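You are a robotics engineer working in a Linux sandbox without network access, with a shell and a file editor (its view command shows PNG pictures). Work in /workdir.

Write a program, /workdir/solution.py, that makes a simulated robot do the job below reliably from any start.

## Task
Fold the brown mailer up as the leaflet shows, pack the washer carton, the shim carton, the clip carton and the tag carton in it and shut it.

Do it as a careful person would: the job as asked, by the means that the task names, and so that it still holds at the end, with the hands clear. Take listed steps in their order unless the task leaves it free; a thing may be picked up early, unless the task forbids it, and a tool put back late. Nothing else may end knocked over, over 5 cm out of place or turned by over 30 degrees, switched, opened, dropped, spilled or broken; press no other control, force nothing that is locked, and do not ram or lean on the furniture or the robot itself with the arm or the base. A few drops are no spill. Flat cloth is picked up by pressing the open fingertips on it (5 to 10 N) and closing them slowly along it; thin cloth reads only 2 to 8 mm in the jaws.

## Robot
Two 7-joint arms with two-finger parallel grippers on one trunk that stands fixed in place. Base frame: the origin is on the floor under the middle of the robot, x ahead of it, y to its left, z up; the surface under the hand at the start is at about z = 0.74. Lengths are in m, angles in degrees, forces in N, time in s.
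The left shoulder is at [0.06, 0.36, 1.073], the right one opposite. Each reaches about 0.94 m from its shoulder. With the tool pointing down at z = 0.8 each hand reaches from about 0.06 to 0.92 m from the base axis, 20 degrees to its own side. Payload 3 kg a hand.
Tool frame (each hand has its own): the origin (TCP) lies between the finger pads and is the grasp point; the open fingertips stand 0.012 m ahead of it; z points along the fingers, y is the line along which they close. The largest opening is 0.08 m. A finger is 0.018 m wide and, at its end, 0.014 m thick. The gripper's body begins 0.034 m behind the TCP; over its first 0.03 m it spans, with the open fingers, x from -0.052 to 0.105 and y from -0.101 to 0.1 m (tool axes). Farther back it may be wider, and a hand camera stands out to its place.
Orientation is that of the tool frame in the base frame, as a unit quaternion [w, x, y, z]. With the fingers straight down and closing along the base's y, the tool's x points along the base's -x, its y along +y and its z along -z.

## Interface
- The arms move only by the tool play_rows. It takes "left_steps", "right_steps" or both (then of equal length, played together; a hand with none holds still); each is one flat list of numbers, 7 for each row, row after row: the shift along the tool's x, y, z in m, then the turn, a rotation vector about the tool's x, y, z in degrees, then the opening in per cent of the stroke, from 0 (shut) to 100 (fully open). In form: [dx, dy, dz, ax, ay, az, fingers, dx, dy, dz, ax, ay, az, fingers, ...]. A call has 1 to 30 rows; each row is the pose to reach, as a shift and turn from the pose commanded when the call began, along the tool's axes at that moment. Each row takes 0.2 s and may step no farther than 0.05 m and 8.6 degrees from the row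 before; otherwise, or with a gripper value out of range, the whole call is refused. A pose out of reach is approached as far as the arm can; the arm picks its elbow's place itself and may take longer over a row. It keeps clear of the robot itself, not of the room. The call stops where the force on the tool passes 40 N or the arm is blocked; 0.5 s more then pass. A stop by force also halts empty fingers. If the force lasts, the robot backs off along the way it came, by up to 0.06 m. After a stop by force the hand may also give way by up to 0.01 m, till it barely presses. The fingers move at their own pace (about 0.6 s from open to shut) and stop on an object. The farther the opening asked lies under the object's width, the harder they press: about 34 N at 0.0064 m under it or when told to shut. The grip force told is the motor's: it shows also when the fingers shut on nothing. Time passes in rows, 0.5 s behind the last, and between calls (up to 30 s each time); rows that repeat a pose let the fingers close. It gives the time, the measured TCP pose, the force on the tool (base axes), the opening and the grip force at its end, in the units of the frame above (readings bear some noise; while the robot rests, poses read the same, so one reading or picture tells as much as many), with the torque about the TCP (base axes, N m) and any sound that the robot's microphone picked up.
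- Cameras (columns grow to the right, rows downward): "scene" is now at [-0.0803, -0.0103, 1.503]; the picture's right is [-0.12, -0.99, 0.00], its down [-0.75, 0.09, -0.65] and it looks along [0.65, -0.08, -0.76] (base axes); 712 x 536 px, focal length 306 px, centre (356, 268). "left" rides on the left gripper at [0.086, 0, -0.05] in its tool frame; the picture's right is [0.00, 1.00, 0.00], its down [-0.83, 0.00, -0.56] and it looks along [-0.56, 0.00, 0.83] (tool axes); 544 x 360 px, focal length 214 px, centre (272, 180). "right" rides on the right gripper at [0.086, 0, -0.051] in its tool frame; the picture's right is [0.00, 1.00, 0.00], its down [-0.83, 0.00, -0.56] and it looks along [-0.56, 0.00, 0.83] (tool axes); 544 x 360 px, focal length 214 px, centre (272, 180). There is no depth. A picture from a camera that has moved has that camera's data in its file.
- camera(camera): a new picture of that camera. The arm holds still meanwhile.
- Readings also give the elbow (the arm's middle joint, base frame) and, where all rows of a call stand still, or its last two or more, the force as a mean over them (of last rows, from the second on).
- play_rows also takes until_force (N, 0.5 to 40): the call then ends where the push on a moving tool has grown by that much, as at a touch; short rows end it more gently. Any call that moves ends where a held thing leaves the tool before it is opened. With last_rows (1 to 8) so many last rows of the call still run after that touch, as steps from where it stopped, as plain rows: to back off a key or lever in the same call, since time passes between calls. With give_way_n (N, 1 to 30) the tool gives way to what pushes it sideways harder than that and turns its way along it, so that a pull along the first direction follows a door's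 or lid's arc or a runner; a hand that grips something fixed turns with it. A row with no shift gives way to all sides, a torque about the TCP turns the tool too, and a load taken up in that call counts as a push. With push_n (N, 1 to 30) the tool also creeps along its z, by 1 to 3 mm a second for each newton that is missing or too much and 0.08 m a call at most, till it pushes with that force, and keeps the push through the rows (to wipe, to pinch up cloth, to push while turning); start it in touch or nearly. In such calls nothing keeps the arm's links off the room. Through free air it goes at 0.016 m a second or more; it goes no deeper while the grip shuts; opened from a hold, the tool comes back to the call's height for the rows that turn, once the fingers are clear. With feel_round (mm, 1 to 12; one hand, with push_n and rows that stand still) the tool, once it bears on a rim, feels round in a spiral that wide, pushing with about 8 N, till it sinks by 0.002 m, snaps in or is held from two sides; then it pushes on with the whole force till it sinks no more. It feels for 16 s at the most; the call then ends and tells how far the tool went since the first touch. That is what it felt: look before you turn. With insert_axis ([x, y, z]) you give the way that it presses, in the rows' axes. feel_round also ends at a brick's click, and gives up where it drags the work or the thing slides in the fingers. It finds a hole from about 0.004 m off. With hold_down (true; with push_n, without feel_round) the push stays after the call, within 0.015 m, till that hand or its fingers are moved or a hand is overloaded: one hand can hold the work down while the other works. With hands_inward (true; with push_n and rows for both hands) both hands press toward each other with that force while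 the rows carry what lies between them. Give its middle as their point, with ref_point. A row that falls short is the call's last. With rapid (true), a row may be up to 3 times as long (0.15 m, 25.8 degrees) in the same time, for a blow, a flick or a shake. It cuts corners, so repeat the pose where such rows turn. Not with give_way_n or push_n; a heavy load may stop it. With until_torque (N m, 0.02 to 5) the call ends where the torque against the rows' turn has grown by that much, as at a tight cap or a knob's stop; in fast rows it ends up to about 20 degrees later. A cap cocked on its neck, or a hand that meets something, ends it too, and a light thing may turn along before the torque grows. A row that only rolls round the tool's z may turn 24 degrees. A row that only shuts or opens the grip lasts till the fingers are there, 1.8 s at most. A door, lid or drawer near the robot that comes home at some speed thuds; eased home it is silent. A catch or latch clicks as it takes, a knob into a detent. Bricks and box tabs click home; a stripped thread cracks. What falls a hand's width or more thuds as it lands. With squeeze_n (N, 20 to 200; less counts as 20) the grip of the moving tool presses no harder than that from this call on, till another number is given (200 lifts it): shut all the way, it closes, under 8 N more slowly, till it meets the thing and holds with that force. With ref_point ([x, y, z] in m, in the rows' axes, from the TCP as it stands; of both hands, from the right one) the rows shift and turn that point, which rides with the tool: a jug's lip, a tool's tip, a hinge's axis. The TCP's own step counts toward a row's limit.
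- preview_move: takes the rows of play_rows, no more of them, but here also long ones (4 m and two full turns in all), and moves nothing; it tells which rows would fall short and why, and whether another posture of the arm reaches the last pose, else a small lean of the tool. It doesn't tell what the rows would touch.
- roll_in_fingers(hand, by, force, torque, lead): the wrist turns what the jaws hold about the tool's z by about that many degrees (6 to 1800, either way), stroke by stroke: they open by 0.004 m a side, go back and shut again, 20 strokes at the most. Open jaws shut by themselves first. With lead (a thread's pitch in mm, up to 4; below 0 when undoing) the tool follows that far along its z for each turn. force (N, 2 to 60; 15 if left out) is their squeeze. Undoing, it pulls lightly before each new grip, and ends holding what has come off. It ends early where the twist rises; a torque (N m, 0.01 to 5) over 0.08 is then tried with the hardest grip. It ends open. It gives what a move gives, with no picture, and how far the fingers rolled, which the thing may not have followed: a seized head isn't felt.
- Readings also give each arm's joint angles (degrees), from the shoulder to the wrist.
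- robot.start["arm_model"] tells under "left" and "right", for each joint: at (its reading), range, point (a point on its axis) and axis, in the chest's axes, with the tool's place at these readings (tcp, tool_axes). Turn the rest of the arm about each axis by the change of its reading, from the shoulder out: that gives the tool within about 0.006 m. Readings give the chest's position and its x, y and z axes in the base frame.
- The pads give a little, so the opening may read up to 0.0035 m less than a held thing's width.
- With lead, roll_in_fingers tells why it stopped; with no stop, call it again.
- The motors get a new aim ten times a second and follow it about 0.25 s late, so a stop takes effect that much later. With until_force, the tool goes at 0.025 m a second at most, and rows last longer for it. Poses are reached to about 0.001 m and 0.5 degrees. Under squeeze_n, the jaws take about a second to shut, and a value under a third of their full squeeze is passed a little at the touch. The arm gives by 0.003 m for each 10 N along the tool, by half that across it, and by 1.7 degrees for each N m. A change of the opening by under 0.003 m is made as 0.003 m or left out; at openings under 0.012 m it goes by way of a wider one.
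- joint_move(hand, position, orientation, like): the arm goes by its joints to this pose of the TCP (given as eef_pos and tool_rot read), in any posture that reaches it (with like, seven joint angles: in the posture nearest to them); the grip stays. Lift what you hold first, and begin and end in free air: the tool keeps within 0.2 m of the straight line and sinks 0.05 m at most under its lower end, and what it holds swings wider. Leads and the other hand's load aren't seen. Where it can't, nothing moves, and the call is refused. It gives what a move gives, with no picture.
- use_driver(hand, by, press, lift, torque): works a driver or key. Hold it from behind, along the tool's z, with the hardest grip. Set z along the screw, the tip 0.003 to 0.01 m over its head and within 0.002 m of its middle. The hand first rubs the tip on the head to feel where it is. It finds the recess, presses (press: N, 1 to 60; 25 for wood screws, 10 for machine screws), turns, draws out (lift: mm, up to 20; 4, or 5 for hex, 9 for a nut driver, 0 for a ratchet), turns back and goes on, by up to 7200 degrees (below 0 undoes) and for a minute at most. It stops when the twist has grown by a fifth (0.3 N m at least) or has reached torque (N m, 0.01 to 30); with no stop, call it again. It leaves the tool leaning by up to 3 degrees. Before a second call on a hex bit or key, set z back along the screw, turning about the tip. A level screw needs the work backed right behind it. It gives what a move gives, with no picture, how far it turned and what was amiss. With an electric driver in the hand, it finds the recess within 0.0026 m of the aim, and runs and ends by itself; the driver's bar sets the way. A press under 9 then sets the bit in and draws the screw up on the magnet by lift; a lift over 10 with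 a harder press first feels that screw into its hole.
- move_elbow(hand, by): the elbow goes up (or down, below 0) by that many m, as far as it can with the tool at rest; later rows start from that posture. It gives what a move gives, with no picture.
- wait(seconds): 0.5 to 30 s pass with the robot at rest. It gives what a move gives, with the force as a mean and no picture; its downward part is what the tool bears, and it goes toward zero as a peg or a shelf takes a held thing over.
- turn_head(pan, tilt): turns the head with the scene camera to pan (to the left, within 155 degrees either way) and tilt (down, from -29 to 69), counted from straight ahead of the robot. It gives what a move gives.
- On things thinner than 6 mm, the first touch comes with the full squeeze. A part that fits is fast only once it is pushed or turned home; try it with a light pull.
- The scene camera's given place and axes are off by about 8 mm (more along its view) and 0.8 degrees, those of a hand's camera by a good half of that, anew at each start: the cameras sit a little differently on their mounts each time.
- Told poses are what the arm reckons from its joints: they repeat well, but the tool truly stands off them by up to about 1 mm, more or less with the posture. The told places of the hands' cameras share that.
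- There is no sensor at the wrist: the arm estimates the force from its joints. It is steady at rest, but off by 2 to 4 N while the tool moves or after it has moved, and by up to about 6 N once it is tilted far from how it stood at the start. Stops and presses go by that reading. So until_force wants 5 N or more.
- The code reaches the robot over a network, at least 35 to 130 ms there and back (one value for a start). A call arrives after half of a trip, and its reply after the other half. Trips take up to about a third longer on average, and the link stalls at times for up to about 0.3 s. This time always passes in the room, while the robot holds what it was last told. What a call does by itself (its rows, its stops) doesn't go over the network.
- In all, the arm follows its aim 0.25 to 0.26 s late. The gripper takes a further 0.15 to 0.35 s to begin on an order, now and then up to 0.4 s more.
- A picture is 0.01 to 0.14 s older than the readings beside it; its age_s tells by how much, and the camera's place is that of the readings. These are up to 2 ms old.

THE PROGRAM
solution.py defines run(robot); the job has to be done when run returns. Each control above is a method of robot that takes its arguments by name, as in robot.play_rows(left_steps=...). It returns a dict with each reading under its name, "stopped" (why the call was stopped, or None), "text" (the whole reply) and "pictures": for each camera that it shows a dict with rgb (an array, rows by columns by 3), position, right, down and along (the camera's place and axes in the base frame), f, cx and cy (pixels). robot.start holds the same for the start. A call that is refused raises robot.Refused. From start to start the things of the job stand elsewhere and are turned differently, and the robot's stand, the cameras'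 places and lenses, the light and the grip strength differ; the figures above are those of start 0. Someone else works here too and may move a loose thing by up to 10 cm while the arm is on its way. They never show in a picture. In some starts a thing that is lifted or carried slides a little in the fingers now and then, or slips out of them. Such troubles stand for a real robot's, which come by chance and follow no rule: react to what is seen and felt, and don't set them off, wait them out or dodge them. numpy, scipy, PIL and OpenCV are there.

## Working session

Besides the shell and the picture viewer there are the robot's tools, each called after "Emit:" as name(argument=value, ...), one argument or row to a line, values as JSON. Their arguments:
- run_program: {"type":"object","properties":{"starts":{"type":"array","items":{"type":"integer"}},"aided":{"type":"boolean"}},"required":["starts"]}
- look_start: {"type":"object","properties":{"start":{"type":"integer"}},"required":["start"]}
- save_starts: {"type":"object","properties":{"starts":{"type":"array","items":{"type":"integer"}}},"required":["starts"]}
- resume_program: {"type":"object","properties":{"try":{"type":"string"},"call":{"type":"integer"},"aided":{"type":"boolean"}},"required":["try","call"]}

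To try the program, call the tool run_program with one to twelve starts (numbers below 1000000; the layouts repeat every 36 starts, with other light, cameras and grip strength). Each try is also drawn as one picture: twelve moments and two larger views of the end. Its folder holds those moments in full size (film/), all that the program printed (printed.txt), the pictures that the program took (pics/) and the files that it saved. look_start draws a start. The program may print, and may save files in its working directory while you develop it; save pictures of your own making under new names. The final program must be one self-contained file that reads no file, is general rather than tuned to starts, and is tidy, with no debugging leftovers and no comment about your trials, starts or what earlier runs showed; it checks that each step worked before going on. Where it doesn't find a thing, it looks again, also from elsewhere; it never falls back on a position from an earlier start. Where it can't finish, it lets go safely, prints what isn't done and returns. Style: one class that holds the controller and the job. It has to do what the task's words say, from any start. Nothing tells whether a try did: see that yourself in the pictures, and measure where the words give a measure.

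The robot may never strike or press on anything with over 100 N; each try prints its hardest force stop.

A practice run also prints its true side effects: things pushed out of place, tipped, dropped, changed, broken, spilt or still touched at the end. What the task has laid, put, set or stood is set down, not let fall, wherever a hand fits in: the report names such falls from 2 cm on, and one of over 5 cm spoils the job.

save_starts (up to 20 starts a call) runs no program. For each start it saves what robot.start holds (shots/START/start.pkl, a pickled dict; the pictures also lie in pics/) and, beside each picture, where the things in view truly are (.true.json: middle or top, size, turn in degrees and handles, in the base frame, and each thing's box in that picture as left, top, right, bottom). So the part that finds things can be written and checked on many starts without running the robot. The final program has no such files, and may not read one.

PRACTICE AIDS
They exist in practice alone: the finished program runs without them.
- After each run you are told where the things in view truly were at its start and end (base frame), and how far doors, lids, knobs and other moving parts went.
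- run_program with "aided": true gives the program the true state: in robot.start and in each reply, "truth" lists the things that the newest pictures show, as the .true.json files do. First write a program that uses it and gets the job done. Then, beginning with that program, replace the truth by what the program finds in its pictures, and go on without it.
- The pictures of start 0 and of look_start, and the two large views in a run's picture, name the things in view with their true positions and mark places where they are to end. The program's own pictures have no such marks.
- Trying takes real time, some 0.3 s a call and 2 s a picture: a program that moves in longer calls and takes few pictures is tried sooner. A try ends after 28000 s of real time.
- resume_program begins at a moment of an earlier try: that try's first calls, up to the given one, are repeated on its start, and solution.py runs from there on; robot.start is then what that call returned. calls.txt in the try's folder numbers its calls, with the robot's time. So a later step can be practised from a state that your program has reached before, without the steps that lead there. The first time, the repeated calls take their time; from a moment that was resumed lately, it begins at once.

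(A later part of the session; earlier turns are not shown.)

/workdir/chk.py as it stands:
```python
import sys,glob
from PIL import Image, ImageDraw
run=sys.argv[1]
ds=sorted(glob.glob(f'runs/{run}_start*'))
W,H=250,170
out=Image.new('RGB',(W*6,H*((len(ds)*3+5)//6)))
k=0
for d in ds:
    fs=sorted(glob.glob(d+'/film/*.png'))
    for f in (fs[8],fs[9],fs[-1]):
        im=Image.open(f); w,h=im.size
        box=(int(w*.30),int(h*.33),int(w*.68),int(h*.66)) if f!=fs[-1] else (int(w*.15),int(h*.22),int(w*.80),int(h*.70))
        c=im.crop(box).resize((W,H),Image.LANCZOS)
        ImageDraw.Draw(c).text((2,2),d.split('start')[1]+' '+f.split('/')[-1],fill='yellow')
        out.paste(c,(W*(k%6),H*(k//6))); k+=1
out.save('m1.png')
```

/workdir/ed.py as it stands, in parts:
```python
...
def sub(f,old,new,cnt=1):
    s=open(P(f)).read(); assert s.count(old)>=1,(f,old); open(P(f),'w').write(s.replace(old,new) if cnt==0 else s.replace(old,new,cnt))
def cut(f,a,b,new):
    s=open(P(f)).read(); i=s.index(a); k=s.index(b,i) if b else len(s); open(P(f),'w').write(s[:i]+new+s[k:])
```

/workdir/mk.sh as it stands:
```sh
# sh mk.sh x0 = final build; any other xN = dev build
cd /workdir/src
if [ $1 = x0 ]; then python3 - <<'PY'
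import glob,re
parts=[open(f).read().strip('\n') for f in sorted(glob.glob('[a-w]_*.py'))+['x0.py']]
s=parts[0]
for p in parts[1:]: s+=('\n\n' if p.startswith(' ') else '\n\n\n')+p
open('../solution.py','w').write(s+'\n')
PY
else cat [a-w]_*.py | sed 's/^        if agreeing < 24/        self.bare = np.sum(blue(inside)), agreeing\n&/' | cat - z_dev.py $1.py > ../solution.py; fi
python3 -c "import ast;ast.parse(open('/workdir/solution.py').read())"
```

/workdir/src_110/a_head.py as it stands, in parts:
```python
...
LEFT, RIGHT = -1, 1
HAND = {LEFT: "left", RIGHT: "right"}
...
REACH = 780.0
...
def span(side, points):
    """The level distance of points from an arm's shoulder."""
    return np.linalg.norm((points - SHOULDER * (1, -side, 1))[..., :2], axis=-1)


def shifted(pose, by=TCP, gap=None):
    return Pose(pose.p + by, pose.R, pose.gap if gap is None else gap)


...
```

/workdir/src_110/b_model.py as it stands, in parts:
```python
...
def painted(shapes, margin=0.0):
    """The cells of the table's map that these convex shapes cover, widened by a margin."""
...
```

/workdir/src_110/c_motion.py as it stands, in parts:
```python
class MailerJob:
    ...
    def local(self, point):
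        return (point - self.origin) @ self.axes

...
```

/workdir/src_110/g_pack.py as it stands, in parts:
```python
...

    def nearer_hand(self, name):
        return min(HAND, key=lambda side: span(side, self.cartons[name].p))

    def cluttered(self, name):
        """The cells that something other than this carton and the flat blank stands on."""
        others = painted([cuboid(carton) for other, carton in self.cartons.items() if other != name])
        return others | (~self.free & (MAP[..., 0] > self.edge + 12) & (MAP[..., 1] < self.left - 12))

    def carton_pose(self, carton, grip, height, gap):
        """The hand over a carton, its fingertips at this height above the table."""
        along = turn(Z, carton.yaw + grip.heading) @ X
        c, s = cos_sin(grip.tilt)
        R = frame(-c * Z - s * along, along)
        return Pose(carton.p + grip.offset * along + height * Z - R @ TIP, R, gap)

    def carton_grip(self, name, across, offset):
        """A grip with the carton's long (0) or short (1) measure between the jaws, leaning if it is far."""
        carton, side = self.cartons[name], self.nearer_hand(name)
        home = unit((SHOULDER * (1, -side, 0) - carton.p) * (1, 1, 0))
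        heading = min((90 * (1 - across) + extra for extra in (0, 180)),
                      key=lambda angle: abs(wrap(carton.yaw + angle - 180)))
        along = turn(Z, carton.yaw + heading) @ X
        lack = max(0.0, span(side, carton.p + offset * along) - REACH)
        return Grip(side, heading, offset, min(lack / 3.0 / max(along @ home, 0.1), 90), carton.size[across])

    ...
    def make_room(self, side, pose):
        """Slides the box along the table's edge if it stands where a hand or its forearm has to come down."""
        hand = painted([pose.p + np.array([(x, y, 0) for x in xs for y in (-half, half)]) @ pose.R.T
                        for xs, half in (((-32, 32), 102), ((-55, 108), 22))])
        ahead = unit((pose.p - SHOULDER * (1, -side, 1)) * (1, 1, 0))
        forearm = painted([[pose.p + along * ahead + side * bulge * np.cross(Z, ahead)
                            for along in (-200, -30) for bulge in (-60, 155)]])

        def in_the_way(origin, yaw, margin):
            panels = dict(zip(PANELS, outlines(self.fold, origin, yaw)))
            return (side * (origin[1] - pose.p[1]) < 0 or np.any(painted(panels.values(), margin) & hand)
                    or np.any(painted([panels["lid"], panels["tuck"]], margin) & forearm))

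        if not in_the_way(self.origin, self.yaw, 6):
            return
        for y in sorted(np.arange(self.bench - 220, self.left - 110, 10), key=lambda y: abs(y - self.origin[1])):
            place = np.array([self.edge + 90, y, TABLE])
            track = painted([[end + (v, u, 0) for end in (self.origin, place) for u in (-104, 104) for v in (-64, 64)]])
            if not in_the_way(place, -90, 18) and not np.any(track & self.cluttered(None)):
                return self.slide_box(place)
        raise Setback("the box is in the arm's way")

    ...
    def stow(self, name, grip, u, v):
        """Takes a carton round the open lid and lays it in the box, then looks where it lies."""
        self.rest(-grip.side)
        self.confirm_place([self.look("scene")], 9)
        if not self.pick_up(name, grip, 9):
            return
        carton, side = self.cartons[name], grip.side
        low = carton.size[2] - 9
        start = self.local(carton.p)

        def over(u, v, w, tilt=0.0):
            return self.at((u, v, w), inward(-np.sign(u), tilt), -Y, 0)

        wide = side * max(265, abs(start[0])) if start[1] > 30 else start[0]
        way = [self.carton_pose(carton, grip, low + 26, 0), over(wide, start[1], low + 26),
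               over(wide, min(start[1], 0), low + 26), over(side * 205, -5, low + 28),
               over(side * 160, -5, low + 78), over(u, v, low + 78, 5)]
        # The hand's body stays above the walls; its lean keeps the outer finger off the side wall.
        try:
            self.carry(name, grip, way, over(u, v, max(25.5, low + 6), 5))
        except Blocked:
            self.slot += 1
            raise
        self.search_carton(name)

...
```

```bash
cd /workdir && cat src/c_motion.py; cat res.py; cat src/z_dev.py | cut -c1-220
```

```text
class MailerJob:
    def __init__(self, robot):
        self.robot = robot
        self.reading = robot.start
        self.sounds = ""
        self.goal = {side: self.measured(side) for side in HAND}
        self.origin, self.yaw = np.array([600.0, 0.0, TABLE]), -90.0
        self.fold = dict(FLAT)
        self.hold = None
        self.edge = self.left = self.bench = self.free = None
        self.mount = {camera: np.zeros(6) for camera in CAMERAS}
        self.tint = {camera: np.array([0.43, 0.11, 0.0]) for camera in CAMERAS}
        self.cartons = {}
        self.slot = 0
        self.locked = []

    # ------------------------------------------------------------------ moving

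    def measured(self, side):
        hand = HAND[side]
        w, x, y, z = self.reading[hand + "_tool_rot"]
        return Pose(1000 * np.array(self.reading[hand + "_eef_pos"]),
                    Rotation.from_quat([x, y, z, w]).as_matrix(),
                    min(STROKE, 1000 * self.reading[hand + "_gripper_width"]))

    def force(self, side):
        return np.array(self.reading[HAND[side] + "_wrist_force"])

    def call(self, control, **arguments):
        try:
            reply = getattr(self.robot, control)(**arguments)
        except self.robot.Refused as refusal:
            raise Setback(f"{control} was refused: {refusal}") from None
        self.reading = {**self.reading, **reply}
        self.sounds += str(reply.get("heard") or "")
        return reply

    def wait(self, seconds):
        self.call("wait", seconds=seconds)

    def adopt(self, sides):
        """After a stop the robot counts its rows from where the hands stand."""
        for side in sides:
            self.goal[side] = shifted(self.measured(side), gap=self.goal[side].gap)

    def rows(self, ways, step, twist):
        """Cuts the hands' ways into rows that bring them to their way points together."""
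        rows = []
        last = {side: self.goal[side] for side in ways}
        for i in range(max(map(len, ways.values()))):
            aim = {side: way[min(i, len(way) - 1)] for side, way in ways.items()}
            spin = {side: Rotation.from_matrix(last[side].R.T @ aim[side].R).as_rotvec(degrees=True)
                    for side in ways}
            need = max(max(np.linalg.norm(aim[side].p - last[side].p) / step,
                           np.linalg.norm(spin[side]) / twist) for side in ways)
            count = max(1, int(np.ceil(need - 1e-6)))
            for share in np.arange(1, count + 1) / count:
                rows.append({side: Pose(last[side].p + share * (aim[side].p - last[side].p),
                                        last[side].R @ turn(spin[side], share), aim[side].gap)
                             for side in ways})
            last = aim
        return rows

    def move(self, ways, step=30, twist=8, dwell=0, carrying=False, **options):
        """Moves each hand through its poses. Tells whether a touch (until_force) ended the move."""
        ways = {side: way if isinstance(way, list) else [way] for side, way in ways.items()}
        rows = self.rows(ways, step, twist)
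        rows += rows[-1:] * dwell
        while rows:
            batch, rows = rows[:30], rows[30:]
            steps = {}
            for side in ways:
                p, R, _ = self.goal[side]
                steps[HAND[side] + "_steps"] = [float(value) for row in batch for value in (
                    *R.T @ (row[side].p - p) / 1000,
                    *Rotation.from_matrix(R.T @ row[side].R).as_rotvec(degrees=True),
                    np.clip(100 * row[side].gap / STROKE, 0, 100))]
            reply = self.call("play_rows", **steps, **options)
            self.goal.update(batch[-1])
            why = str(reply["stopped"] or "")
            short = [key for key in reply if "out of reach" in key]
            if not why and not short:
                continue
            self.adopt(HAND if "limit" in why else ways)
            if "held thing" in why and not carrying:
                at = next(int(key.split()[3]) for key in reply if key.startswith("stopped in row"))
                rest = batch[at - 1:] + rows
                rows = self.rows({side: [row[side] for row in rest] for side in ways}, 50, 8.5)
            elif "until_force" in options and why and "limit" not in why:
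                return True
            else:
                raise Setback(why or f"{short[0]}: {reply[short[0]]}")
        return False

    def jaws(self, side, gap, **options):
        """Opens or shuts one hand where it stands and tells the opening reached."""
        self.move({side: shifted(self.goal[side], gap=gap)}, dwell=5, **options)
        return self.measured(side).gap

    def swing(self, side, pose, posture):
        """Takes a hand through free air to a pose, with the arm in the named posture."""
        x, y, z, w = Rotation.from_matrix(pose.R).as_quat()
        reply = self.call("joint_move", hand=HAND[side], position=[float(c) for c in pose.p / 1000],
                          orientation=[float(c) for c in (w, x, y, z)], like=POSTURE[posture])
        self.adopt([side])
        if reply["stopped"]:
            raise Setback(str(reply["stopped"]))

    def check_pinch(self, side, what, least=1.2, most=8.0):
        """Checks that the jaws hold card, which reads thicker while it stands askew in them."""
        if not least < self.measured(side).gap < most:
            raise Setback(f"the {what} is not in the {HAND[side]} hand")

    def withdraw(self, side):
        """Lets go of whatever a hand is at and draws it out backward."""
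        if self.goal[side].p[2] < TABLE + 270:
            self.jaws(side, min(STROKE, max(self.measured(side).gap + 8, 20)), squeeze_n=200)
            with suppress(Setback):
                self.move({side: shifted(self.goal[side], self.goal[side].R @ (-80 * Z))}, step=12)

    def lift_clear(self, side, height=235.0):
        """Lifts a hand straight up or, where the arm cannot do that, up and toward the middle of its reach."""
        here = self.goal[side]
        if here.p[2] < TABLE + height - 5:
            raised = shifted(here, (TABLE + height - here.p[2]) * Z)
            try:
                self.move({side: raised}, step=40)
            except Setback:
                self.move({side: shifted(raised, 90 * np.sign(450 - raised.p[0]) * X)}, step=40)

    def rest(self, *sides):
        """Lifts the hands and parks them to the sides, out of the head camera's view."""
        for side in sides or HAND:
            here = self.goal[side]
            parked = Pose(np.array([380.0, -side * 400.0, TABLE + 310]), frame(-Z, -X), here.gap)
            if np.linalg.norm(here.p - parked.p) < 5:
                continue
            self.lift_clear(side)
            self.swing(side, parked, "rest")

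    # ------------------------------------------------------------------ the mailer's frame

    @property
    def axes(self):
        return turn(Z, self.yaw)

    def local(self, point):
        return (point - self.origin) @ self.axes

    def world(self, uvw):
        return self.origin + np.asarray(uvw, float) @ self.axes.T

    def at(self, uvw, z, x, gap, point=TIP):
        """The hand pose that puts a point of the tool at uvw, all given in the mailer's frame."""
        R = self.axes @ frame(z, x)
        return Pose(self.world(uvw) - R @ point, R, gap)

# res.py RUN:CALL[,RUN:CALL...] 'code' : build a solution.py that resumes from the job state after that call
import sys,glob,os
from off import *
from numpy import array,float32
S={}
for rc in sys.argv[1].split(','):
    run,n=rc.split(':'); n=int(n); d=glob.glob(f'runs/{run}')[0]
    t=[float(l.split()[1]) for l in open(d+'/calls.txt') if l.split()[0]==str(n)][0]
    A=eval(open(d+'/states.txt').read()); S[t]=(n,A[max(k for k in A if k<=n)])
code=sys.argv[2]
if os.path.exists(code): code=open(code).read()
open('src/x3.py','w').write("from numpy import array,float32\ndef main(j):\n    S="+repr(S)+"\n    j.robot.n,st=S[min(S,key=lambda t:abs(t-j.reading['t']))]\n    restore(j,st)\n"+"".join("    "+l+"\n" for l in code.split("\n")))
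os.system('sh mk.sh x3')

import traceback, builtins, pickle, sys, copy, base64, zlib
def log(*a):
    with open('log.txt','a') as f: builtins.print(*a,file=f)
def print(*a):
    e=sys.exc_info()[1]; log(*a,*([[f.name for f in traceback.extract_tb(e.__traceback__) if f.name not in('g','<lambda>','persist')]] if e else []))
def short(k): return ''.join(w[0] for w in k.split())
class Dev(MailerJob):
    def __init__(s,robot):
        s.T={}; s.data=[]; s.states={}; s.tag=''; super().__init__(robot); s.truth(robot.start)
    def truth(s,r):
        tr=r.get('truth') or []
        if isinstance(tr,dict): tr=tr.get('things',[])
        s.fresh={t['name'].replace('brown mailer ',''):t for t in tr} or getattr(s,'fresh',{}); s.T.update(s.fresh)
    def call(s,c,**a):
        r=super().call(c,**a); s.truth(r)
        ex={k:v for k,v in r.items() if not (k.startswith(('left_','right_','chest','head')) or 'allow a turn' in k or k in ('t','text','stopped','truth','pictures','arm_model','taken','stops so far'))}
        if ex: log('   note #%d %s:'%(s.robot.n,[f.name for f in traceback.extract_stack() if f.name not in('call','move','g','jaws','swing','look','snap')][-1]),str(ex).replace('out of reach, approached as far as the ar
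        return r
    def snap(s,cam,tag=''):
        r=s.call('camera',camera=cam); p=dict(r['pictures'][cam]); rgb=p.pop('rgb')
        s.data.append(dict(cam=cam,tag=tag,pic=p,png=cv2.imencode('.png',rgb)[1],truth=dict(s.T),tfold=s.tfold(),tint=s.tint[cam].copy(),locked=list(s.locked),n=s.robot.n,fresh=list(s.fresh),fold=dict(s.fold),origin=s.or
        return r['pictures'][cam]
    def save(s): pickle.dump(s.data,open('data.pkl','wb')); open('states.txt','w').write(repr({n:{k:(base64.b64encode(zlib.compress(np.packbits(v).tobytes())) if k=='free' else v) for k,v in st.items()} for n,st in s.sta
    def true_pose(s):
        m=s.T['brown mailer']; return np.array([m['centre'][0]*1000,m['centre'][1]*1000,TABLE]),m['yaw']
    def note(s,tag,*sides):
        o=''
        for h in sides:
            p=s.measured(h); o+=f" {HAND[h][0]}:{np.round(s.local(p.p+p.R@TIP),1).tolist()} g{p.gap:.1f} F{np.round(s.force(h)@s.axes).astype(int).tolist()}"
        m=s.T.get('brown mailer')
        if m:
            a=' '.join(f"{short(k)}={v['now']:.0f}" for k,v in sorted(s.fresh.items()) if 'now' in v and abs(v['now'])>1.5)
            o+=f" | m{np.round(s.local(np.array(m['centre'])*1000)).astype(int).tolist()} {wrap(m['yaw']-s.yaw):.0f} t{m['tilt']} {a}"
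        log(f"{s.reading['t']:.0f} {tag}{o}")
    def rl(s,tag,h):
        t=s.tfold(); p=s.measured(h); a=[t.get(part(n,h),0) for n in('side','rim','lining')]
        u=98+63*np.cos(np.radians(a[0]))+7*np.cos(np.radians(a[0]+a[1]))+63.9*np.cos(np.radians(sum(a))); w=1.5+63*np.sin(np.radians(a[0]))+7*np.sin(np.radians(a[0]+a[1]))+63.9*np.sin(np.radians(sum(a)))
        log(f"{tag} {a} tab u{u:.1f} w{w:.1f} tip{np.round(s.local(p.p+p.R@TIP),1)[::2].tolist()} g{p.gap:.1f} F{np.round(s.force(h)@s.axes).astype(int).tolist()} G{s.reading[HAND[h]+'_grasp_force']} H{np.round(s.force(-
    def move(s,ways,*a,**k):
        r=super().move(ways,*a,**k); f=sys._getframe(1)
        if f.f_code.co_name in s.verbose: s.rl(f'     #{s.robot.n}',next(iter(ways)))
        if f.f_code.co_name=='shut_lid': s.note(f'     sl#{s.robot.n}',LEFT,RIGHT)
        return r
    def gliding_height(s,h):
        r=super().gliding_height(h); log(f'   glide {h} {r:.1f}'); return r
    verbose=('lock_side','leave_wall')
    def joints(s,h): log('    j',HAND[h],np.round(s.reading[HAND[h]+'_joint angles']).astype(int).tolist())
    def look(s,cam):
        return s.view_of(cam,s.snap(cam,sys._getframe(1).f_code.co_name+'<'+sys._getframe(2).f_code.co_name+'<'+sys._getframe(3).f_code.co_name+'<'+sys._getframe(4).f_code.co_name))
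    def tfold(s):
        o={}
        for k in PANELS:
            n=k.rstrip('+-'); n={'front':'front wall','back':'back wall','tuck':'tuck flap','wing':'lid wing','side':'outer wall','rim':'wall top','lining':'inner wall'}.get(n,n)
            n={'+':'right ','-':'left '}.get(k[-1],'')+n
            if n in s.T: o[k]=s.T[n]['now']
        return o
    def read_folds(s,views,ch):
        r=super().read_folds(views,ch); t=s.tfold(); log('   read',*[f"{n}={s.fold[n]:.0f}/{t.get(n,np.nan):.0f}" for n in ch]); return r
    def locate(s,views):
        try: r=super().locate(views); log(f"   locate {r:.1f} bare/agree {s.bare[0]}/{s.bare[1]} {s.err()}"); return r
        except Setback: log(f"   locate FAIL {s.bare} {s.err()}"); raise
    def match_mailer(s,v):
        r=super().match_mailer(v); log('   match %.2f'%r[0]); return r
    def persist(s,stage):
        r=super().persist(stage); s.state(''); log(f'STAGE {s.k} {r} #{s.robot.n}'); s.k+=1; return r
    k=0
    def err(s):
        if 'brown mailer' not in s.T: return ''
        o,y=s.true_pose(); return f"err{np.round((s.origin-o)@s.axes,1)[:2].tolist()} {wrap(s.yaw-y):.1f}"
    def spot_carton(s,name,view,*a):
        r=super().spot_carton(name,view,*a); t=s.T.get(name+' carton')
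        if sys._getframe(1).f_code.co_name in('note_carton',):
            log(f"   spot {name} {r[0]:.2f}",*([np.round(r[1].p[:2]-np.array(t['centre'][:2])*1000,1),round(wrap(r[1].yaw-t['yaw'],180))] if r[1] and t else []))
        return r
_tc=trace_carton
def trace_carton(name,view,carton):
    r=_tc(name,view,carton); t=sys._getframe(1).f_locals['self'].T.get(name+' carton')
    log(f"   spot {name} {r[0]:.2f} traced",*([np.round(r[1].p[:2]-np.array(t['centre'][:2])*1000,1),round(wrap(r[1].yaw-t['yaw'],180))] if t else [])); return r
def traced(name):
    f=getattr(Dev,name)
    def g(s,*a,**k):
        s.calls0=s.ncalls(); r=f(s,*a,**k); arg=[x for x in a if isinstance(x,(str,int))]
        t=s.T.get(str(arg[0])+' carton') if arg else None
        s.note(f"#{s.ncalls()} {name}{arg}->{r}"+(f" c{np.round(s.local(np.array(t['centre'])*1000)).astype(int).tolist()} {wrap(t['yaw']-s.yaw,180):.0f} t{t['tilt']}" if t else '')+(f" hold{np.round(s.hold,1).tolist()}"
    setattr(Dev,name,g)
Dev.ncalls=lambda s:s.robot.n
def state(s,name):
    s.states[s.robot.n]={k:copy.deepcopy(getattr(s,k)) for k in 'origin yaw fold hold edge left bench free mount tint cartons slot sounds locked goal T'.split()}
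Dev.state=state
class Counted:
    def __init__(s,r): s.r=r; s.n=0; s.start=r.start; s.Refused=r.Refused
    def __getattr__(s,k):
        def f(**a): s.n+=1; return getattr(s.r,k)(**a)
        return f
for n in 'survey slide_blank park fork_front raise_back crease_back fold_ear raise_side lock_side stow fold_tuck fold_wing clamp stand_lid shut_lid recover slide_box'.split(): traced(n)
def restore(j,st):
    for k,v in st.items():
        if k=='free': v=np.unpackbits(np.frombuffer(zlib.decompress(base64.b64decode(v)),np.uint8))[:MAP[...,0].size].reshape(MAP.shape[:2])>0
        if k=='T': v={**v,**j.T}
        if k=='goal': v={h:shifted(j.goal[h],gap=v[h].gap) for h in v}
        setattr(j,k,v)
def run(robot):
    j=Dev(Counted(robot))
    try: main(j)
    except Setback as e: log('SETBACK',e,[f.name for f in traceback.extract_tb(e.__traceback__) if f.name!='g'][2:],'#',j.robot.n); j.snap('scene','fail'); j.note('fail',LEFT,RIGHT); j.joints(LEFT); j.joints(RIGHT)
    except Exception: log('CRASH','\n'.join(l[:160] for l in traceback.format_exc().split('\n') if '^^' not in l)[-900:])
    finally: j.save()
```

```bash
cd /workdir && cat src/a_head.py; cat ed.py; cat src/x2.py; grep -n "def fit_cuboid" -A62 src/b_model.py
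```

```text
"""Folds a roll-end mailer from its flat blank, packs four cartons in it and shuts it.

Lengths are in mm and angles in degrees. The mailer's frame has its origin on the table under
the middle of the floor panel, u to the right, v toward the lid and w up. A side is +1 for the
right hand and the right half of the mailer, -1 for the left.
"""
from collections import namedtuple
from contextlib import suppress
from functools import partial
from itertools import product

import cv2
import numpy as np
from scipy.optimize import least_squares, minimize
from scipy.spatial.transform import Rotation

Pose = namedtuple("Pose", "p R gap")
Panel = namedtuple("Panel", "parent pivot axis corners outward")
View = namedtuple("View", "camera eye axes focal centre tones")
Carton = namedtuple("Carton", "p yaw size")
Grip = namedtuple("Grip", "side heading offset tilt width")

LEFT, RIGHT = -1, 1
HAND = {LEFT: "left", RIGHT: "right"}
X, Y, Z = np.eye(3)
TABLE = 740.0
STROKE = 80.0
TIP = np.array([0.0, 0.0, 12.0])
TCP = np.zeros(3)
SHOULDER = np.array([60.0, 360.0, 1073.0])
REACH = 780.0
LENS = np.array([86.0, 0.0, -50.0])

# How far off a hand camera's and the head camera's mount may be: three shifts, three turns.
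CAMERAS = ("scene", "left", "right")
MOUNT_SPREAD = ([4, 4, 8, 0.5, 0.5, 0.5], [8, 8, 20, 0.8, 0.8, 0.8])

# Tones are log(red / blue) and log(green^2 / (red blue)), counted from those of the card.
BLUE = -0.69
WHITE = (-0.35, -0.08)
EDGE_WEIGHTS = np.array([4.0, 2.0, 6.0])
# A carton's colour: the span of directions from white in those two tones, and the least distance.
HUES = {"washer": (-14, 8, 0.55), "shim": (70, 130, 0.3), "clip": (-62, -20, 0.35), "tag": (23, 55, 0.55)}

# The table's map: rows run ahead, columns to the left.
CELL = 4.0
MAP = np.stack(np.meshgrid(np.arange(200, 1040, CELL), np.arange(-760, 760, CELL), [TABLE], indexing="ij"), -1)[:, :, 0]

# The mailer: half the card's thickness, half the floor's depth, wall height, lid length.
SKIN, FLOOR, WALL, LID = 1.5, 59.0, 63.0, 115.0
# Each carton's place in the box: the hand's u and v, and how far the carton juts out toward the lid.
SLOTS = ((-35, 8, 13), (-35, -26, 4), (35, 8, 13), (35, -26, 4))
LABEL = np.array([53.0, 25.0, 18.0])
STANCES = np.array([[62.0, 36.0, 18.0], [62.0, 18.0, 36.0]])

# Joint angles that choose the arm's posture for each kind of work; both arms read alike.
POSTURE = {
    "rest": [-3, -22, 5, 152, 2, 48, 2],
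    "down": [25, 15, 4, 125, 0, 45, 28],
    "across": [35, 20, 4, 125, 0, 40, -52],
    "fork": [45, 28, 5, 142, -118, 42, 75],
    "flank": [2, 25, 2, 125, 85, 70, 22],
    "flap": [5, 32, 2, 115, 80, 68, 45],
    "wall": [35, 17, 6, 149, -6, 15, -43],
    "clamp": [23, 19, 4, 140, 88, 34, -145],
}


class Setback(Exception):
    """A step did not go as planned."""


class Blocked(Setback):
    """A carried thing met something on its way down."""


def unit(vector):
    return np.asarray(vector, float) / np.linalg.norm(vector)


def cos_sin(angle):
    return np.cos(np.radians(angle)), np.sin(np.radians(angle))


def ray(angle):
    """The direction in the mailer's v-w plane that is raised from +v by this angle."""
    return np.array([0.0, *cos_sin(angle)])


def turn(axis, angle):
    return Rotation.from_rotvec(np.radians(angle) * np.asarray(axis, float)).as_matrix()


def wrap(angle, period=360.0):
    return (angle + period / 2) % period - period / 2


def frame(z, x):
    """The tool axes with this z and with x as near to the given one as can be."""
    z = unit(z)
    x = unit(x - z * np.dot(x, z))
    return np.column_stack([x, np.cross(z, x), z])


def inward(side, tilt):
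    """The direction that points down and, by the tilt, toward the mailer's middle from a side."""
    c, s = cos_sin(tilt)
    return np.array([-side * s, 0.0, -c])


def span(side, points):
    """The level distance of points from an arm's shoulder."""
    return np.linalg.norm((points - SHOULDER * (1, -side, 1))[..., :2], axis=-1)


def shifted(pose, by=TCP, gap=None):
    return Pose(pose.p + by, pose.R, pose.gap if gap is None else gap)


def on_lid(lean, u, along, inside=0.0):
    """A point given along and under the lid of the erected box, the lid at this angle from +v."""
    return np.array([u, FLOOR, WALL + SKIN]) + along * ray(lean) + inside * ray(lean + 90)

def P(f): return '/workdir/src/'+f+('' if f.endswith('.py') else '.py')
def sub(f,old,new,cnt=1):
    s=open(P(f)).read(); assert s.count(old)>=1,(f,old); open(P(f),'w').write(s.replace(old,new) if cnt==0 else s.replace(old,new,cnt))
def cut(f,a,b,new):
    s=open(P(f)).read(); i=s.index(a); k=s.index(b,i) if b else len(s); open(P(f),'w').write(s[:i]+new+s[k:])
def main(j): j.work(j.stages())
171:def fit_cuboid(view, hull, start):
172-    """Shifts and turns a carton till its picture covers the outline. Tells the overlap and the carton."""
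173-    def placed(values):
174-        return start._replace(p=np.array([*values[:2], start.p[2]]), yaw=values[2])
175-
176-    def mismatch(values):
177-        model = cv2.convexHull(project(view, cuboid(placed(values))).astype(np.float32))
178-        shared = cv2.intersectConvexConvex(hull, model)[0]
179-        return -shared / (cv2.contourArea(hull) + cv2.contourArea(model) - shared)
180-
181-    first = min(((*start.p[:2], start.yaw + extra) for extra in range(0, 180, 30)), key=mismatch)
182-    simplex = first + np.vstack([np.zeros(3), np.diag([4, 4, 10])])
183-    fit = minimize(mismatch, first, method="Nelder-Mead", options={"initial_simplex": simplex, "xatol": 0.1})
184-    return -fit.fun, placed(fit.x)
185-
186-
187-def coloured_border(view, carton, labelled):
188-    """Points on a carton's outline and on its label's, and the step in the picture toward its colour at each."""
189-    points, steps = [], []
190-    rings = [(cuboid(carton), 2.0), (cuboid(carton._replace(size=LABEL))[1::2], -2.0)]
191-    for corners, inwards in rings[:1 + labelled]:
192-        ring = corners[cv2.convexHull(project(view, corners).astype(np.float32), returnPoints=False)[:, 0]]
193-        for a, b in zip(ring, np.roll(ring, -1, axis=0)):
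194-            count, run = int(np.linalg.norm(b - a) / 4), unit(project(view, b) - project(view, a))
195-            points += list(np.linspace(a, b, count + 2)[1:-1])
196-            steps += [inwards * np.array([-run[1], run[0]])] * count
197-    return np.array(points), np.array(steps)
198-
199-
200-def fit_border(view, tinge, carton, labelled):
201-    """Shifts and turns a carton onto the edges of its colour. Tells the share found, less a doubt, and the carton."""
202-    for shift, swivel, count in ((18, 15, 23), (2, 2, 9)):
203-        points, steps = coloured_border(view, carton, labelled)
204-        shifts = np.array([(x, y, 0) for x, y in product(np.linspace(-shift, shift, count), repeat=2)])
205-        yaws = np.linspace(-swivel, swivel, 11)
206-        scores = []
207-        for yaw in yaws:
208-            pixels = project(view, (points - carton.p) @ turn(Z, yaw).T + carton.p + shifts[:, None])
209-            rise = np.nan_to_num(sample(tinge, pixels + steps) - sample(tinge, pixels - steps))
210-            scores.append(np.tanh(rise / 0.15).mean(axis=1))
211-        score = np.max(scores)
212-        best, spot = np.nonzero(np.array(scores) >= score - 0.02)
213-        carton = carton._replace(p=carton.p + shifts[spot].mean(axis=0), yaw=carton.yaw + yaws[best].mean())
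214-    return score - (0.0 if labelled else 0.2), carton
215-
216-
217-def trace_carton(name, view, carton):
218-    """The best fit of a carton near its expected place: label up, label down or on its side."""
219-    tinge = view.tones[..., :2] @ np.float32(cos_sin(np.mean(HUES[name][:2])))
220-    return max((fit_border(view, tinge, carton._replace(size=STANCES[stance]), labelled)
221-                for stance, labelled in ((0, True), (0, False), (1, False))), key=lambda fit: fit[0])
222-
223-
224-def painted(shapes, margin=0.0):
225-    """The cells of the table's map that these convex shapes cover, widened by a margin."""
226-    covered = np.zeros(MAP.shape[:2], np.uint8)
227-    for shape in shapes:
228-        cells = (np.asarray(shape)[:, 1::-1] - MAP[0, 0, 1::-1]) / CELL
229-        cv2.fillConvexPoly(covered, cv2.convexHull(np.round(8 * cells).astype(np.int32)), 1, shift=3)
230-    return cv2.distanceTransform(1 - covered, cv2.DIST_L2, 5) <= margin / CELL
231-
232-
233-def widened(cells, ahead, aside):
```

```bash
cd /workdir && python3 chk.py 113; grep -n -B3 -A3 "" /dev/null; awk 'NR>1{d=$2-p; } {p=$2}' /dev/null; grep -n "stop" runs/113_start221/calls.txt | head
```

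```text
(no output)
```

View /workdir/m1.png

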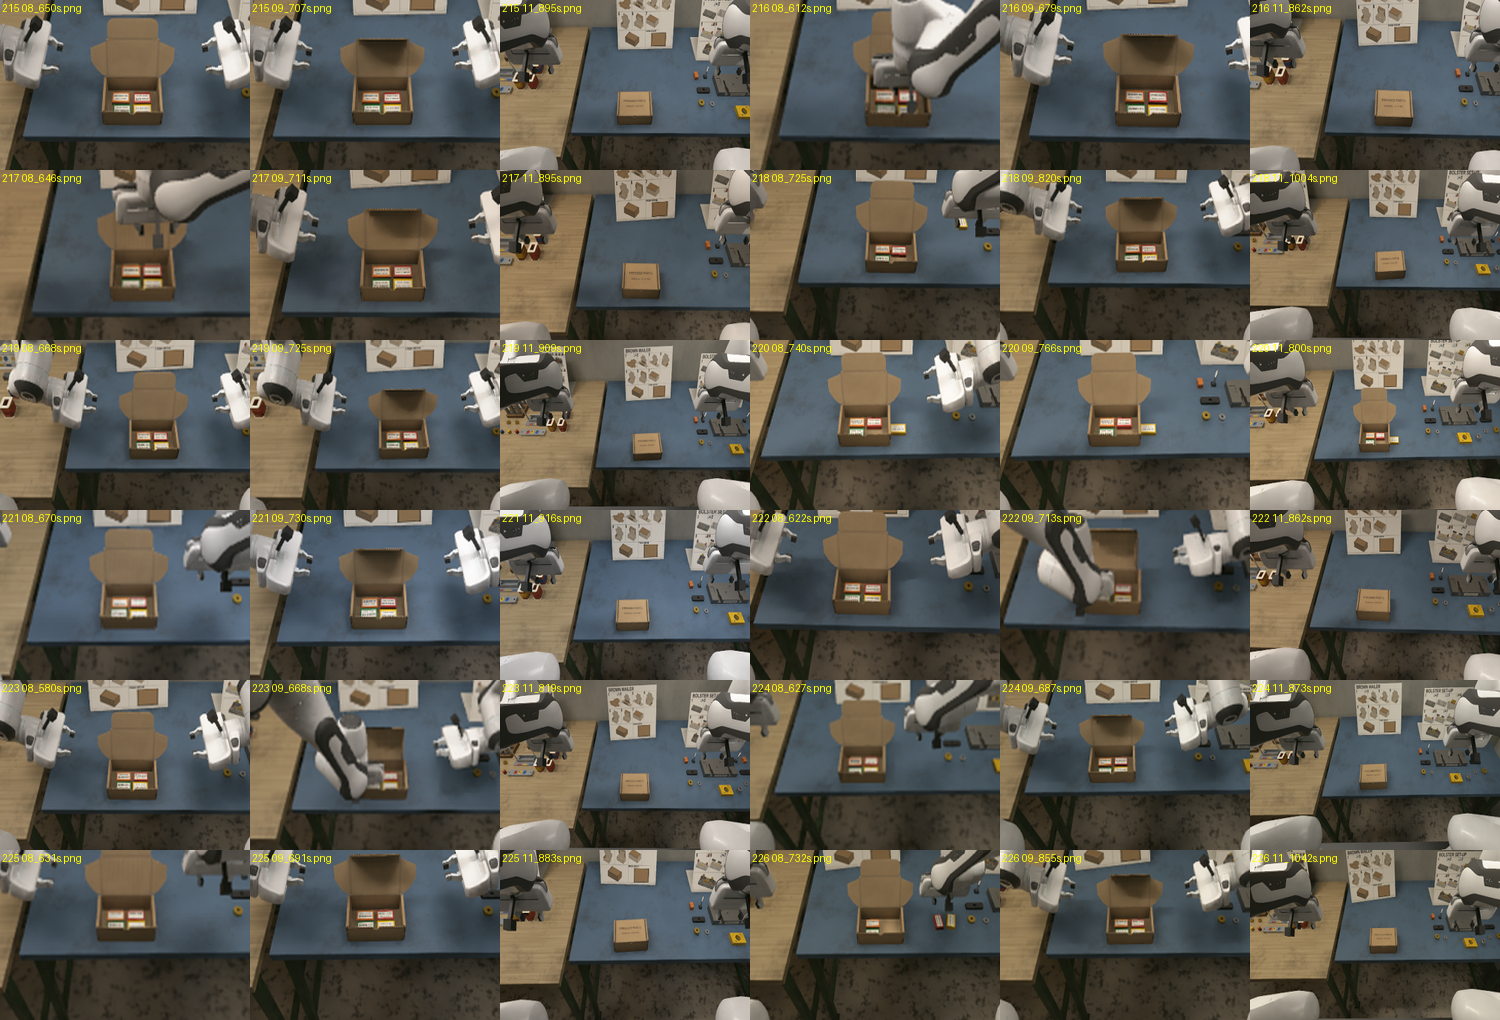

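```bash
cd /workdir && python3 - <<'EOF'
from ed import *
cut('g_pack','    def nearer_hand','    def cluttered','''    def hand_for(self, name):
        """The hand on the carton's side of the erected box if it reaches so far, else the nearer one."""
        spot = self.cartons[name].p
        side = RIGHT if self.local(spot)[0] > 0 else LEFT
        if self.locked and span(side, spot) < REACH - 60:
            return side
        return min(HAND, key=lambda side: span(side, spot))

''')
sub('g_pack','self.nearer_hand(name)','self.hand_for(name)',0)
sub('g_pack','''        if not in_the_way(self.origin, self.yaw, 6):
            return
''','''        def track(*places):
            return [place + (v, u, 0) for place in places for u in (-104, 104) for v in (-64, 64)]

        if not in_the_way(self.origin, self.yaw, 6):
            return
        obstacles = self.cluttered(None) & ~painted([track(self.origin)], 10)
''')
sub('g_pack','''            track = painted([[end + (v, u, 0) for end in (self.origin, place) for u in (-104, 104) for v in (-64, 64)]])
            if not in_the_way(place, -90, 18) and not np.any(track & self.cluttered(None)):
''','''            if not in_the_way(place, -90, 18) and not np.any(painted([track(self.origin, place)]) & obstacles):
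''')
sub('g_pack','''        wide = side * max(265, abs(start[0])) if start[1] > 30 else start[0]
        way = [self.carton_pose(carton, grip, low + 26, 0), over(wide, start[1], low + 26),
''','''        wide, lifted = side * max(265, side * start[0]), self.carton_pose(carton, grip, low + 26, 0)
        way = [lifted, shifted(lifted, self.axes @ ((wide - start[0]) * X)), over(wide, start[1], low + 26),
''')
EOF
grep -n nearer_hand src/[a-w]_*.py; grep -h "held thing\|left the tool\|leaves" runs/1[01]*/log.txt runs/0[789]*/log.txt | grep -i "carry" | cut -c1-170 | head -40; cat src/d_vision.py | sed -n 1,60p
```

```text
   note #280 carry: {'stopped in row 19 (left hand)': 'the held thing left the tool'}
   note #321 carry: {'stopped in row 5 (right hand)': 'the held thing left the tool'}
   note #45 carry: {'stopped in row 5 (left hand)': 'the held thing left the tool'}
   note #299 carry: {'stopped in row 16 (left hand)': 'the held thing left the tool'}
   note #320 carry: {'stopped in row 18 (left hand)': 'the held thing left the tool'}
   note #45 carry: {'stopped in row 5 (right hand)': 'the held thing left the tool'}
   note #118 carry: {'stopped in row 11 (right hand)': 'the held thing left the tool'}
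   note #298 carry: {'stopped in row 24 (right hand)': 'the held thing left the tool'}
   note #283 carry: {'stopped in row 5 (left hand)': 'the held thing left the tool'}
   note #314 carry: {'stopped in row 20 (right hand)': 'the held thing left the tool'}
   note #246 carry: {'stopped in row 21 (right hand)': 'the held thing left the tool'}
   note #28 carry: {'stopped in row 6 (left hand)': 'the held thing left the tool'}
   note #266 carry: {'stopped in row 24 (right hand)': 'the held thing left the tool'}
   note #336 carry: {'stopped in row 23 (right hand)': 'the held thing left the tool'}
   note #45 carry: {'stopped in row 5 (left hand)': 'the held thing left the tool'}
Setback: stopped in row 5 (left hand): the held thing left the tool; the commanded pose is now the measured one ['bring_blank', 'clear_away', 'park', 'carry', 'move', 'mo
   note #328 carry: {'stopped in row 6 (right hand)': 'the held thing left the tool'}
   note #349 carry: {'stopped in row 5 (right hand)': 'the held thing left the tool'}
   note #346 carry: {'stopped in row 3 (right hand)': 'the held thing left the tool'}
   note #28 carry: {'stopped in row 5 (left hand)': 'the held thing left the tool'}
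   note #71 carry: {'stopped in row 5 (right hand)': 'the held thing left the tool'}
   note #279 carry: {'stopped in row 17 (left hand)': 'the held thing left the tool'}
   note #242 carry: {'stopped in row 26 (left hand)': 'the held thing left the tool'}
   note #276 carry: {'stopped in row 9 (left hand)': 'the held thing left the tool'}
   note #277 carry: {'stopped in row 5 (left hand)': 'the held thing left the tool'}
   note #318 carry: {'stopped in row 21 (right hand)': 'the held thing left the tool'}
   note #348 carry: {'stopped in row 13 (left hand)': 'the held thing left the tool'}
   note #308 carry: {'stopped in row 5 (right hand)': 'the held thing left the tool'}
   note #329 carry: {'stopped in row 29 (right hand)': 'the held thing left the tool'}
   note #408 carry: {'stopped in row 24 (left hand)': 'the held thing left the tool'}
    # ------------------------------------------------------------------ seeing

    def look(self, camera):
        return self.view_of(camera, self.call("camera", camera=camera)["pictures"][camera])

    def view_of(self, camera, picture):
        """A picture as tones (warmth and greenness, counted from the card's, and brightness)."""
        smooth = cv2.GaussianBlur(picture["rgb"].astype(np.float32), (0, 0), 0.6)
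        red, green, blue = np.log(smooth + 4).transpose(2, 0, 1)
        tones = np.dstack([red - blue, 2 * green - red - blue, green]) - self.tint[camera]
        view = View(camera, 1000 * np.array(picture["position"]),
                    np.column_stack([picture[axis] for axis in ("right", "down", "along")]), picture["f"],
                    np.array([picture["cx"], picture["cy"]]) - 0.5, tones.astype(np.float32))
        return remounted(view, self.mount[camera])

    def across(self, view, points, out, offsets):
        """Pixels and normals of outline points, and the tones on short lines across the outline there."""
        pixels = project(view, self.world(points))
        normals = project(view, self.world(points + out)) - pixels
        normals /= np.linalg.norm(normals, axis=1, keepdims=True) + 1e-9
        return pixels, normals, sample(view.tones, pixels[:, None] + offsets[:, None] * normals[:, None])

    def outline_edges(self, view, reach, panels):
        """Pairs points of the mailer's outline with the nearest step from card to table in the view."""
        points, out = silhouette(self.local(view.eye), self.fold, panels)
        offsets = np.arange(-reach - 3, reach + 3.6, 0.5)
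        pixels, normals, tones = self.across(view, points, out, offsets)
        warmth = tones[..., 0]
        level = np.lib.stride_tricks.sliding_window_view(warmth, 3, axis=1).mean(axis=2)
        inside, outside = level[:, :-11], level[:, 11:]
        middle = (np.minimum(inside, 0.1) + outside) / 2
        before, after = warmth[:, 6:-7] - middle, warmth[:, 7:-6] - middle
        step = (before > 0) & (after <= 0) & (inside > -0.22) & (np.abs(outside - BLUE) < 0.18)
        spot = np.where(step, offsets[6:-7] + 0.5 * before / np.maximum(before - after, 1e-6), np.inf)
        spot = spot[np.arange(len(spot)), np.abs(spot).argmin(axis=1)]
        found = np.isfinite(spot)
        return points[found], normals[found], pixels[found] + spot[found, None] * normals[found]

    def fit_mailer(self, views, panels=tuple(PANELS), reaches=(14, 7, 3, 2), calibrate=False):
        """Fits the mailer's place to its outline in the views, and if asked the cameras' mounts too.

        Tells how many points of the outline then agree with each view.
        """
        cameras = sorted({view.camera for view in views}) if calibrate else []
        spread = np.array([MOUNT_SPREAD[camera == "scene"] for camera in cameras]).ravel()
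        guess = np.array([*self.origin[:2], self.yaw, *np.zeros(len(spread))])

        def seen(values):
            errors = dict(zip(cameras, values[3:].reshape(-1, 6)))
            return [remounted(view, errors[view.camera]) for view in views] if calibrate else views

        def misses(values):
            origin, axes = np.array([*values[:2], TABLE]), turn(Z, values[2])
            return [np.sum((project(view, points @ axes.T + origin) - targets) * normals, axis=1)
                    for view, (points, normals, targets) in zip(seen(values), pairs)]

        for reach in reaches:
            pairs = [self.outline_edges(view, reach, panels) for view in seen(guess)]
            last = guess[:3]
            guess = least_squares(
```

```bash
cd /workdir && sh mk.sh x2 && cat an.sh lg.sh
```

```text
# an.sh RUNPREFIX : anomalies only
for D in runs/$1_*; do echo "== $(basename $D) $(python3 sm.py $D 170 | head -1 | tr '|' '\n' | grep -v -E "^ ?lock-?1 #[0-9]+ True|^ [wsct]#[0-9]+c\[-?3[0-9],-?[12][0-9],12\]|spot .* traced|^ shut #[0-9]+ *$|gliding_height|changed by as|read lid [89]./9[12]" | cut -c1-170 | tr '\n' '|')"; done
# lg.sh [width] [n runs]
for D in $(ls -d /workdir/runs/* | tail -${2:-1}); do echo "== $(basename $D) $(tail -1 $D/calls.txt)"; cat $D/log.txt 2>/dev/null | cut -c1-${1:-220}; done
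```

Emit:
run_program(
  starts=[220,221],
  aided=true,
)

```text
start 220: the program ran to its end; ended at 886 s after 483 calls; force stops 0; side effects: none; picture: runs/114_start220/film.png
truly, at the start (base frame, m): brown mailer middle [0.527, 0.123, 0.741], turned -104.0 degrees; washer carton middle [0.69, 0.323, 0.749], turned -43.0 degrees; brown mailer inside top [0.531, 0.122, 0.743], turned -104.0 degrees; shim carton middle [0.8, 0.296, 0.749], turned 166.0 degrees; clip carton middle [0.532, -0.225, 0.749], turned 148.0 degrees; tag carton middle [0.62, -0.138, 0.749], turned -158.0 degrees; brown mailer left inner wall middle [0.574, 0.316, 0.741], turned to 0.0 degrees (shut 90.0, open 0.0); brown mailer left wall top middle [0.566, 0.283, 0.741], turned to 0.0 degrees (shut 90.0, open 0.0); brown mailer left outer wall middle [0.558, 0.249, 0.741], turned to -0.0 degrees (shut 90.0, open 0.0); brown mailer left back ear middle [0.643, 0.22, 0.741], turned to 0.0 degrees (shut 90.0, open 0.0); brown mailer right lid wing middle [0.677, -0.027, 0.741], turned to 0.0 degrees (shut 90.0, open 0.0); brown mailer right back ear middle [0.586, -0.016, 0.741], turned to 0.0 degrees (shut 90.0, open 0.0); brown mailer left front ear middle [0.469, 0.262, 0.741], turned to -0.0 degrees (shut 90.0, open 0.0); knurled nut middle [0.538, -0.315, 0.749], turned -90.0 degrees; brown mailer right inner wall middle [0.481, -0.071, 0.741], turned to 0.0 degrees (shut 90.0, open 0.0); heel block middle [0.698, -0.32, 0.75], turned -90.0 degrees
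truly, at the end (base frame, m): thick washer middle [0.538, -0.385, 0.744], turned -90.0 degrees; knurled nut middle [0.538, -0.315, 0.749], turned -90.0 degrees; brown mailer left wall top middle [0.49, 0.17, 0.805], turned to 86.5 degrees (shut 90.0, open 0.0); die holder middle [0.493, -0.56, 0.749], turned -90.0 degrees; brown mailer left outer wall middle [0.49, 0.173, 0.773], turned to 89.6 degrees (shut 90.0, open 0.0); brown mailer left inner wall middle [0.49, 0.166, 0.774], turned to 92.9 degrees (shut 90.0, open 0.0); brown mailer left lid wing middle [0.49, 0.157, 0.78], turned to 100.3 degrees (shut 90.0, open 0.0); clamp strap middle [0.613, -0.35, 0.746], turned -90.0 degrees; brown mailer lid middle [0.489, 0.074, 0.803], turned to 90.9 degrees (shut 90.0, open 0.0); slotted bolster middle [0.639, -0.56, 0.76], turned -90.0 degrees; tee bolt middle [0.698, -0.385, 0.776], turned -90.0 degrees; brown mailer front wall middle [0.429, 0.075, 0.773], turned to 89.7 degrees (shut 90.0, open 0.0); heel block middle [0.698, -0.32, 0.75], turned -90.0 degrees
truly, parts that move: brown mailer left inner wall turns from 90 (shut) to 0 (open) degrees: 0 at the start, 0 to 119.1 on the way, 92.9 at the end; brown mailer left wall top turns from 90 (shut) to 0 (open) degrees: 0 at the start, 0 to 99.3 on the way, 86.5 at the end; brown mailer left outer wall turns from 90 (shut) to 0 (open) degrees: -0 at the start, -0.1 to 90.4 on the way, 89.6 at the end; brown mailer left back ear turns from 90 (shut) to 0 (open) degrees: 0 at the start, -39.9 to 153.2 on the way, 89.5 at the end; brown mailer right lid wing turns from 90 (shut) to 0 (open) degrees: 0 at the start, -8.7 to 172 on the way, 100 at the end; brown mailer right back ear turns from 90 (shut) to 0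 (open) degrees: 0 at the start, -69.6 to 154.6 on the way, 89.5 at the end; brown mailer left front ear turns from 90 (shut) to 0 (open) degrees: -0 at the start, -0 to 154.5 on the way, 89.5 at the end; brown mailer right inner wall turns from 90 (shut) to 0 (open) degrees: 0 at the start, 0 to 119.7 on the way, 92.6 at the end

start 221: the program ran to its end; ended at 985 s after 534 calls; force stops 0; side effects: none; picture: runs/114_start221/film.png
truly, at the start (base frame, m): brown mailer middle [0.513, 0.038, 0.741], turned -110.0 degrees; washer carton middle [0.43, 0.309, 0.749], turned -153.0 degrees; brown mailer inside top [0.517, 0.036, 0.743], turned -110.0 degrees; shim carton middle [0.552, 0.307, 0.749], turned 14.0 degrees; clip carton middle [0.512, -0.276, 0.749], turned 121.0 degrees; tag carton middle [0.604, -0.277, 0.749], turned 23.0 degrees; brown mailer left inner wall middle [0.581, 0.225, 0.741], turned to 0.0 degrees (shut 90.0, open 0.0); brown mailer left wall top middle [0.569, 0.193, 0.741], turned to 0.0 degrees (shut 90.0, open 0.0); brown mailer left outer wall middle [0.557, 0.16, 0.741], turned to -0.0 degrees (shut 90.0, open 0.0); brown mailer left front ear middle [0.47, 0.182, 0.741], turned to -0.0 degrees (shut 90.0, open 0.0); brown mailer left back ear middle [0.638, 0.121, 0.741], turned to 0.0 degrees (shut 90.0, open 0.0); brown mailer left lid wing middle [0.72, 0.08, 0.741], turned to 0.0 degrees (shut 90.0, open 0.0); brown mailer right lid wing middle [0.644, -0.128, 0.741], turned to 0.0 degrees (shut 90.0, open 0.0); brown mailer front wall middle [0.428, 0.069, 0.741], turned to 0.0 degrees (shut 90.0, open 0.0); brown mailer back wall middle [0.598, 0.007, 0.741], turned to -0.0 degrees (shut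 90.0, open 0.0); brown mailer right back ear middle [0.555, -0.107, 0.741], turned to 0.0 degrees (shut 90.0, open 0.0)
truly, at the end (base frame, m): knurled nut middle [0.488, -0.415, 0.749], turned -90.0 degrees; thick washer middle [0.488, -0.485, 0.744], turned -90.0 degrees; clamp strap middle [0.563, -0.45, 0.746], turned -90.0 degrees; brown mailer right wall top middle [0.44, -0.096, 0.805], turned to 88.5 degrees (shut 90.0, open 0.0); brown mailer left wall top middle [0.438, 0.094, 0.805], turned to 88.0 degrees (shut 90.0, open 0.0); tee bolt middle [0.648, -0.485, 0.776], turned -90.0 degrees; heel block middle [0.648, -0.42, 0.75], turned -90.0 degrees; die holder middle [0.443, -0.66, 0.749], turned -90.0 degrees; brown mailer right outer wall middle [0.44, -0.1, 0.773], turned to 89.6 degrees (shut 90.0, open 0.0); brown mailer left outer wall middle [0.437, 0.097, 0.773], turned to 89.6 degrees (shut 90.0, open 0.0); brown mailer right inner wall middle [0.44, -0.092, 0.774], turned to 90.8 degrees (shut 90.0, open 0.0); brown mailer left inner wall middle [0.438, 0.09, 0.774], turned to 91.3 degrees (shut 90.0, open 0.0); brown mailer right lid wing middle [0.441, -0.085, 0.779], turned to 98.7 degrees (shut 90.0, open 0.0); brown mailer left lid wing middle [0.439, 0.082, 0.779], turned to 100.1 degrees (shut 90.0, open 0.0); slotted bolster middle [0.589, -0.66, 0.76], turned -90.0 degrees
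truly, parts that move: brown mailer left inner wall turns from 90 (shut) to 0 (open) degrees: 0 at the start, 0 to 114 on the way, 91.3 at the end; brown mailer left wall top turns from 90 (shut) to 0 (open) degrees: 0 at the start, 0 to 99.2 on the way, 88 at the end; brown mailer left outer wall turns from 90 (shut) to 0 (open) degrees: -0 at the start, -0.5 to 90.4 on the way, 89.6 at the end; brown mailer left front ear turns from 90 (shut) to 0 (open) degrees: -0 at the start, -0 to 151.4 on the way, 89.5 at the end; brown mailer left back ear turns from 90 (shut) to 0 (open) degrees: 0 at the start, -38.1 to 151.8 on the way, 89.5 at the end; brown mailer left lid wing turns from 90 (shut) to 0 (open) degrees: 0 at the start, 0 to 169 on the way, 100.1 at the end; brown mailer right lid wing turns from 90 (shut) to 0 (open) degrees: 0 at the start, -10 to 168.2 on the way, 98.7 at the end; brown mailer front wall turns from 90 (shut) to 0 (open) degrees: 0 at the start, 0 to 124.1 on the way, 89.8 at the end
```

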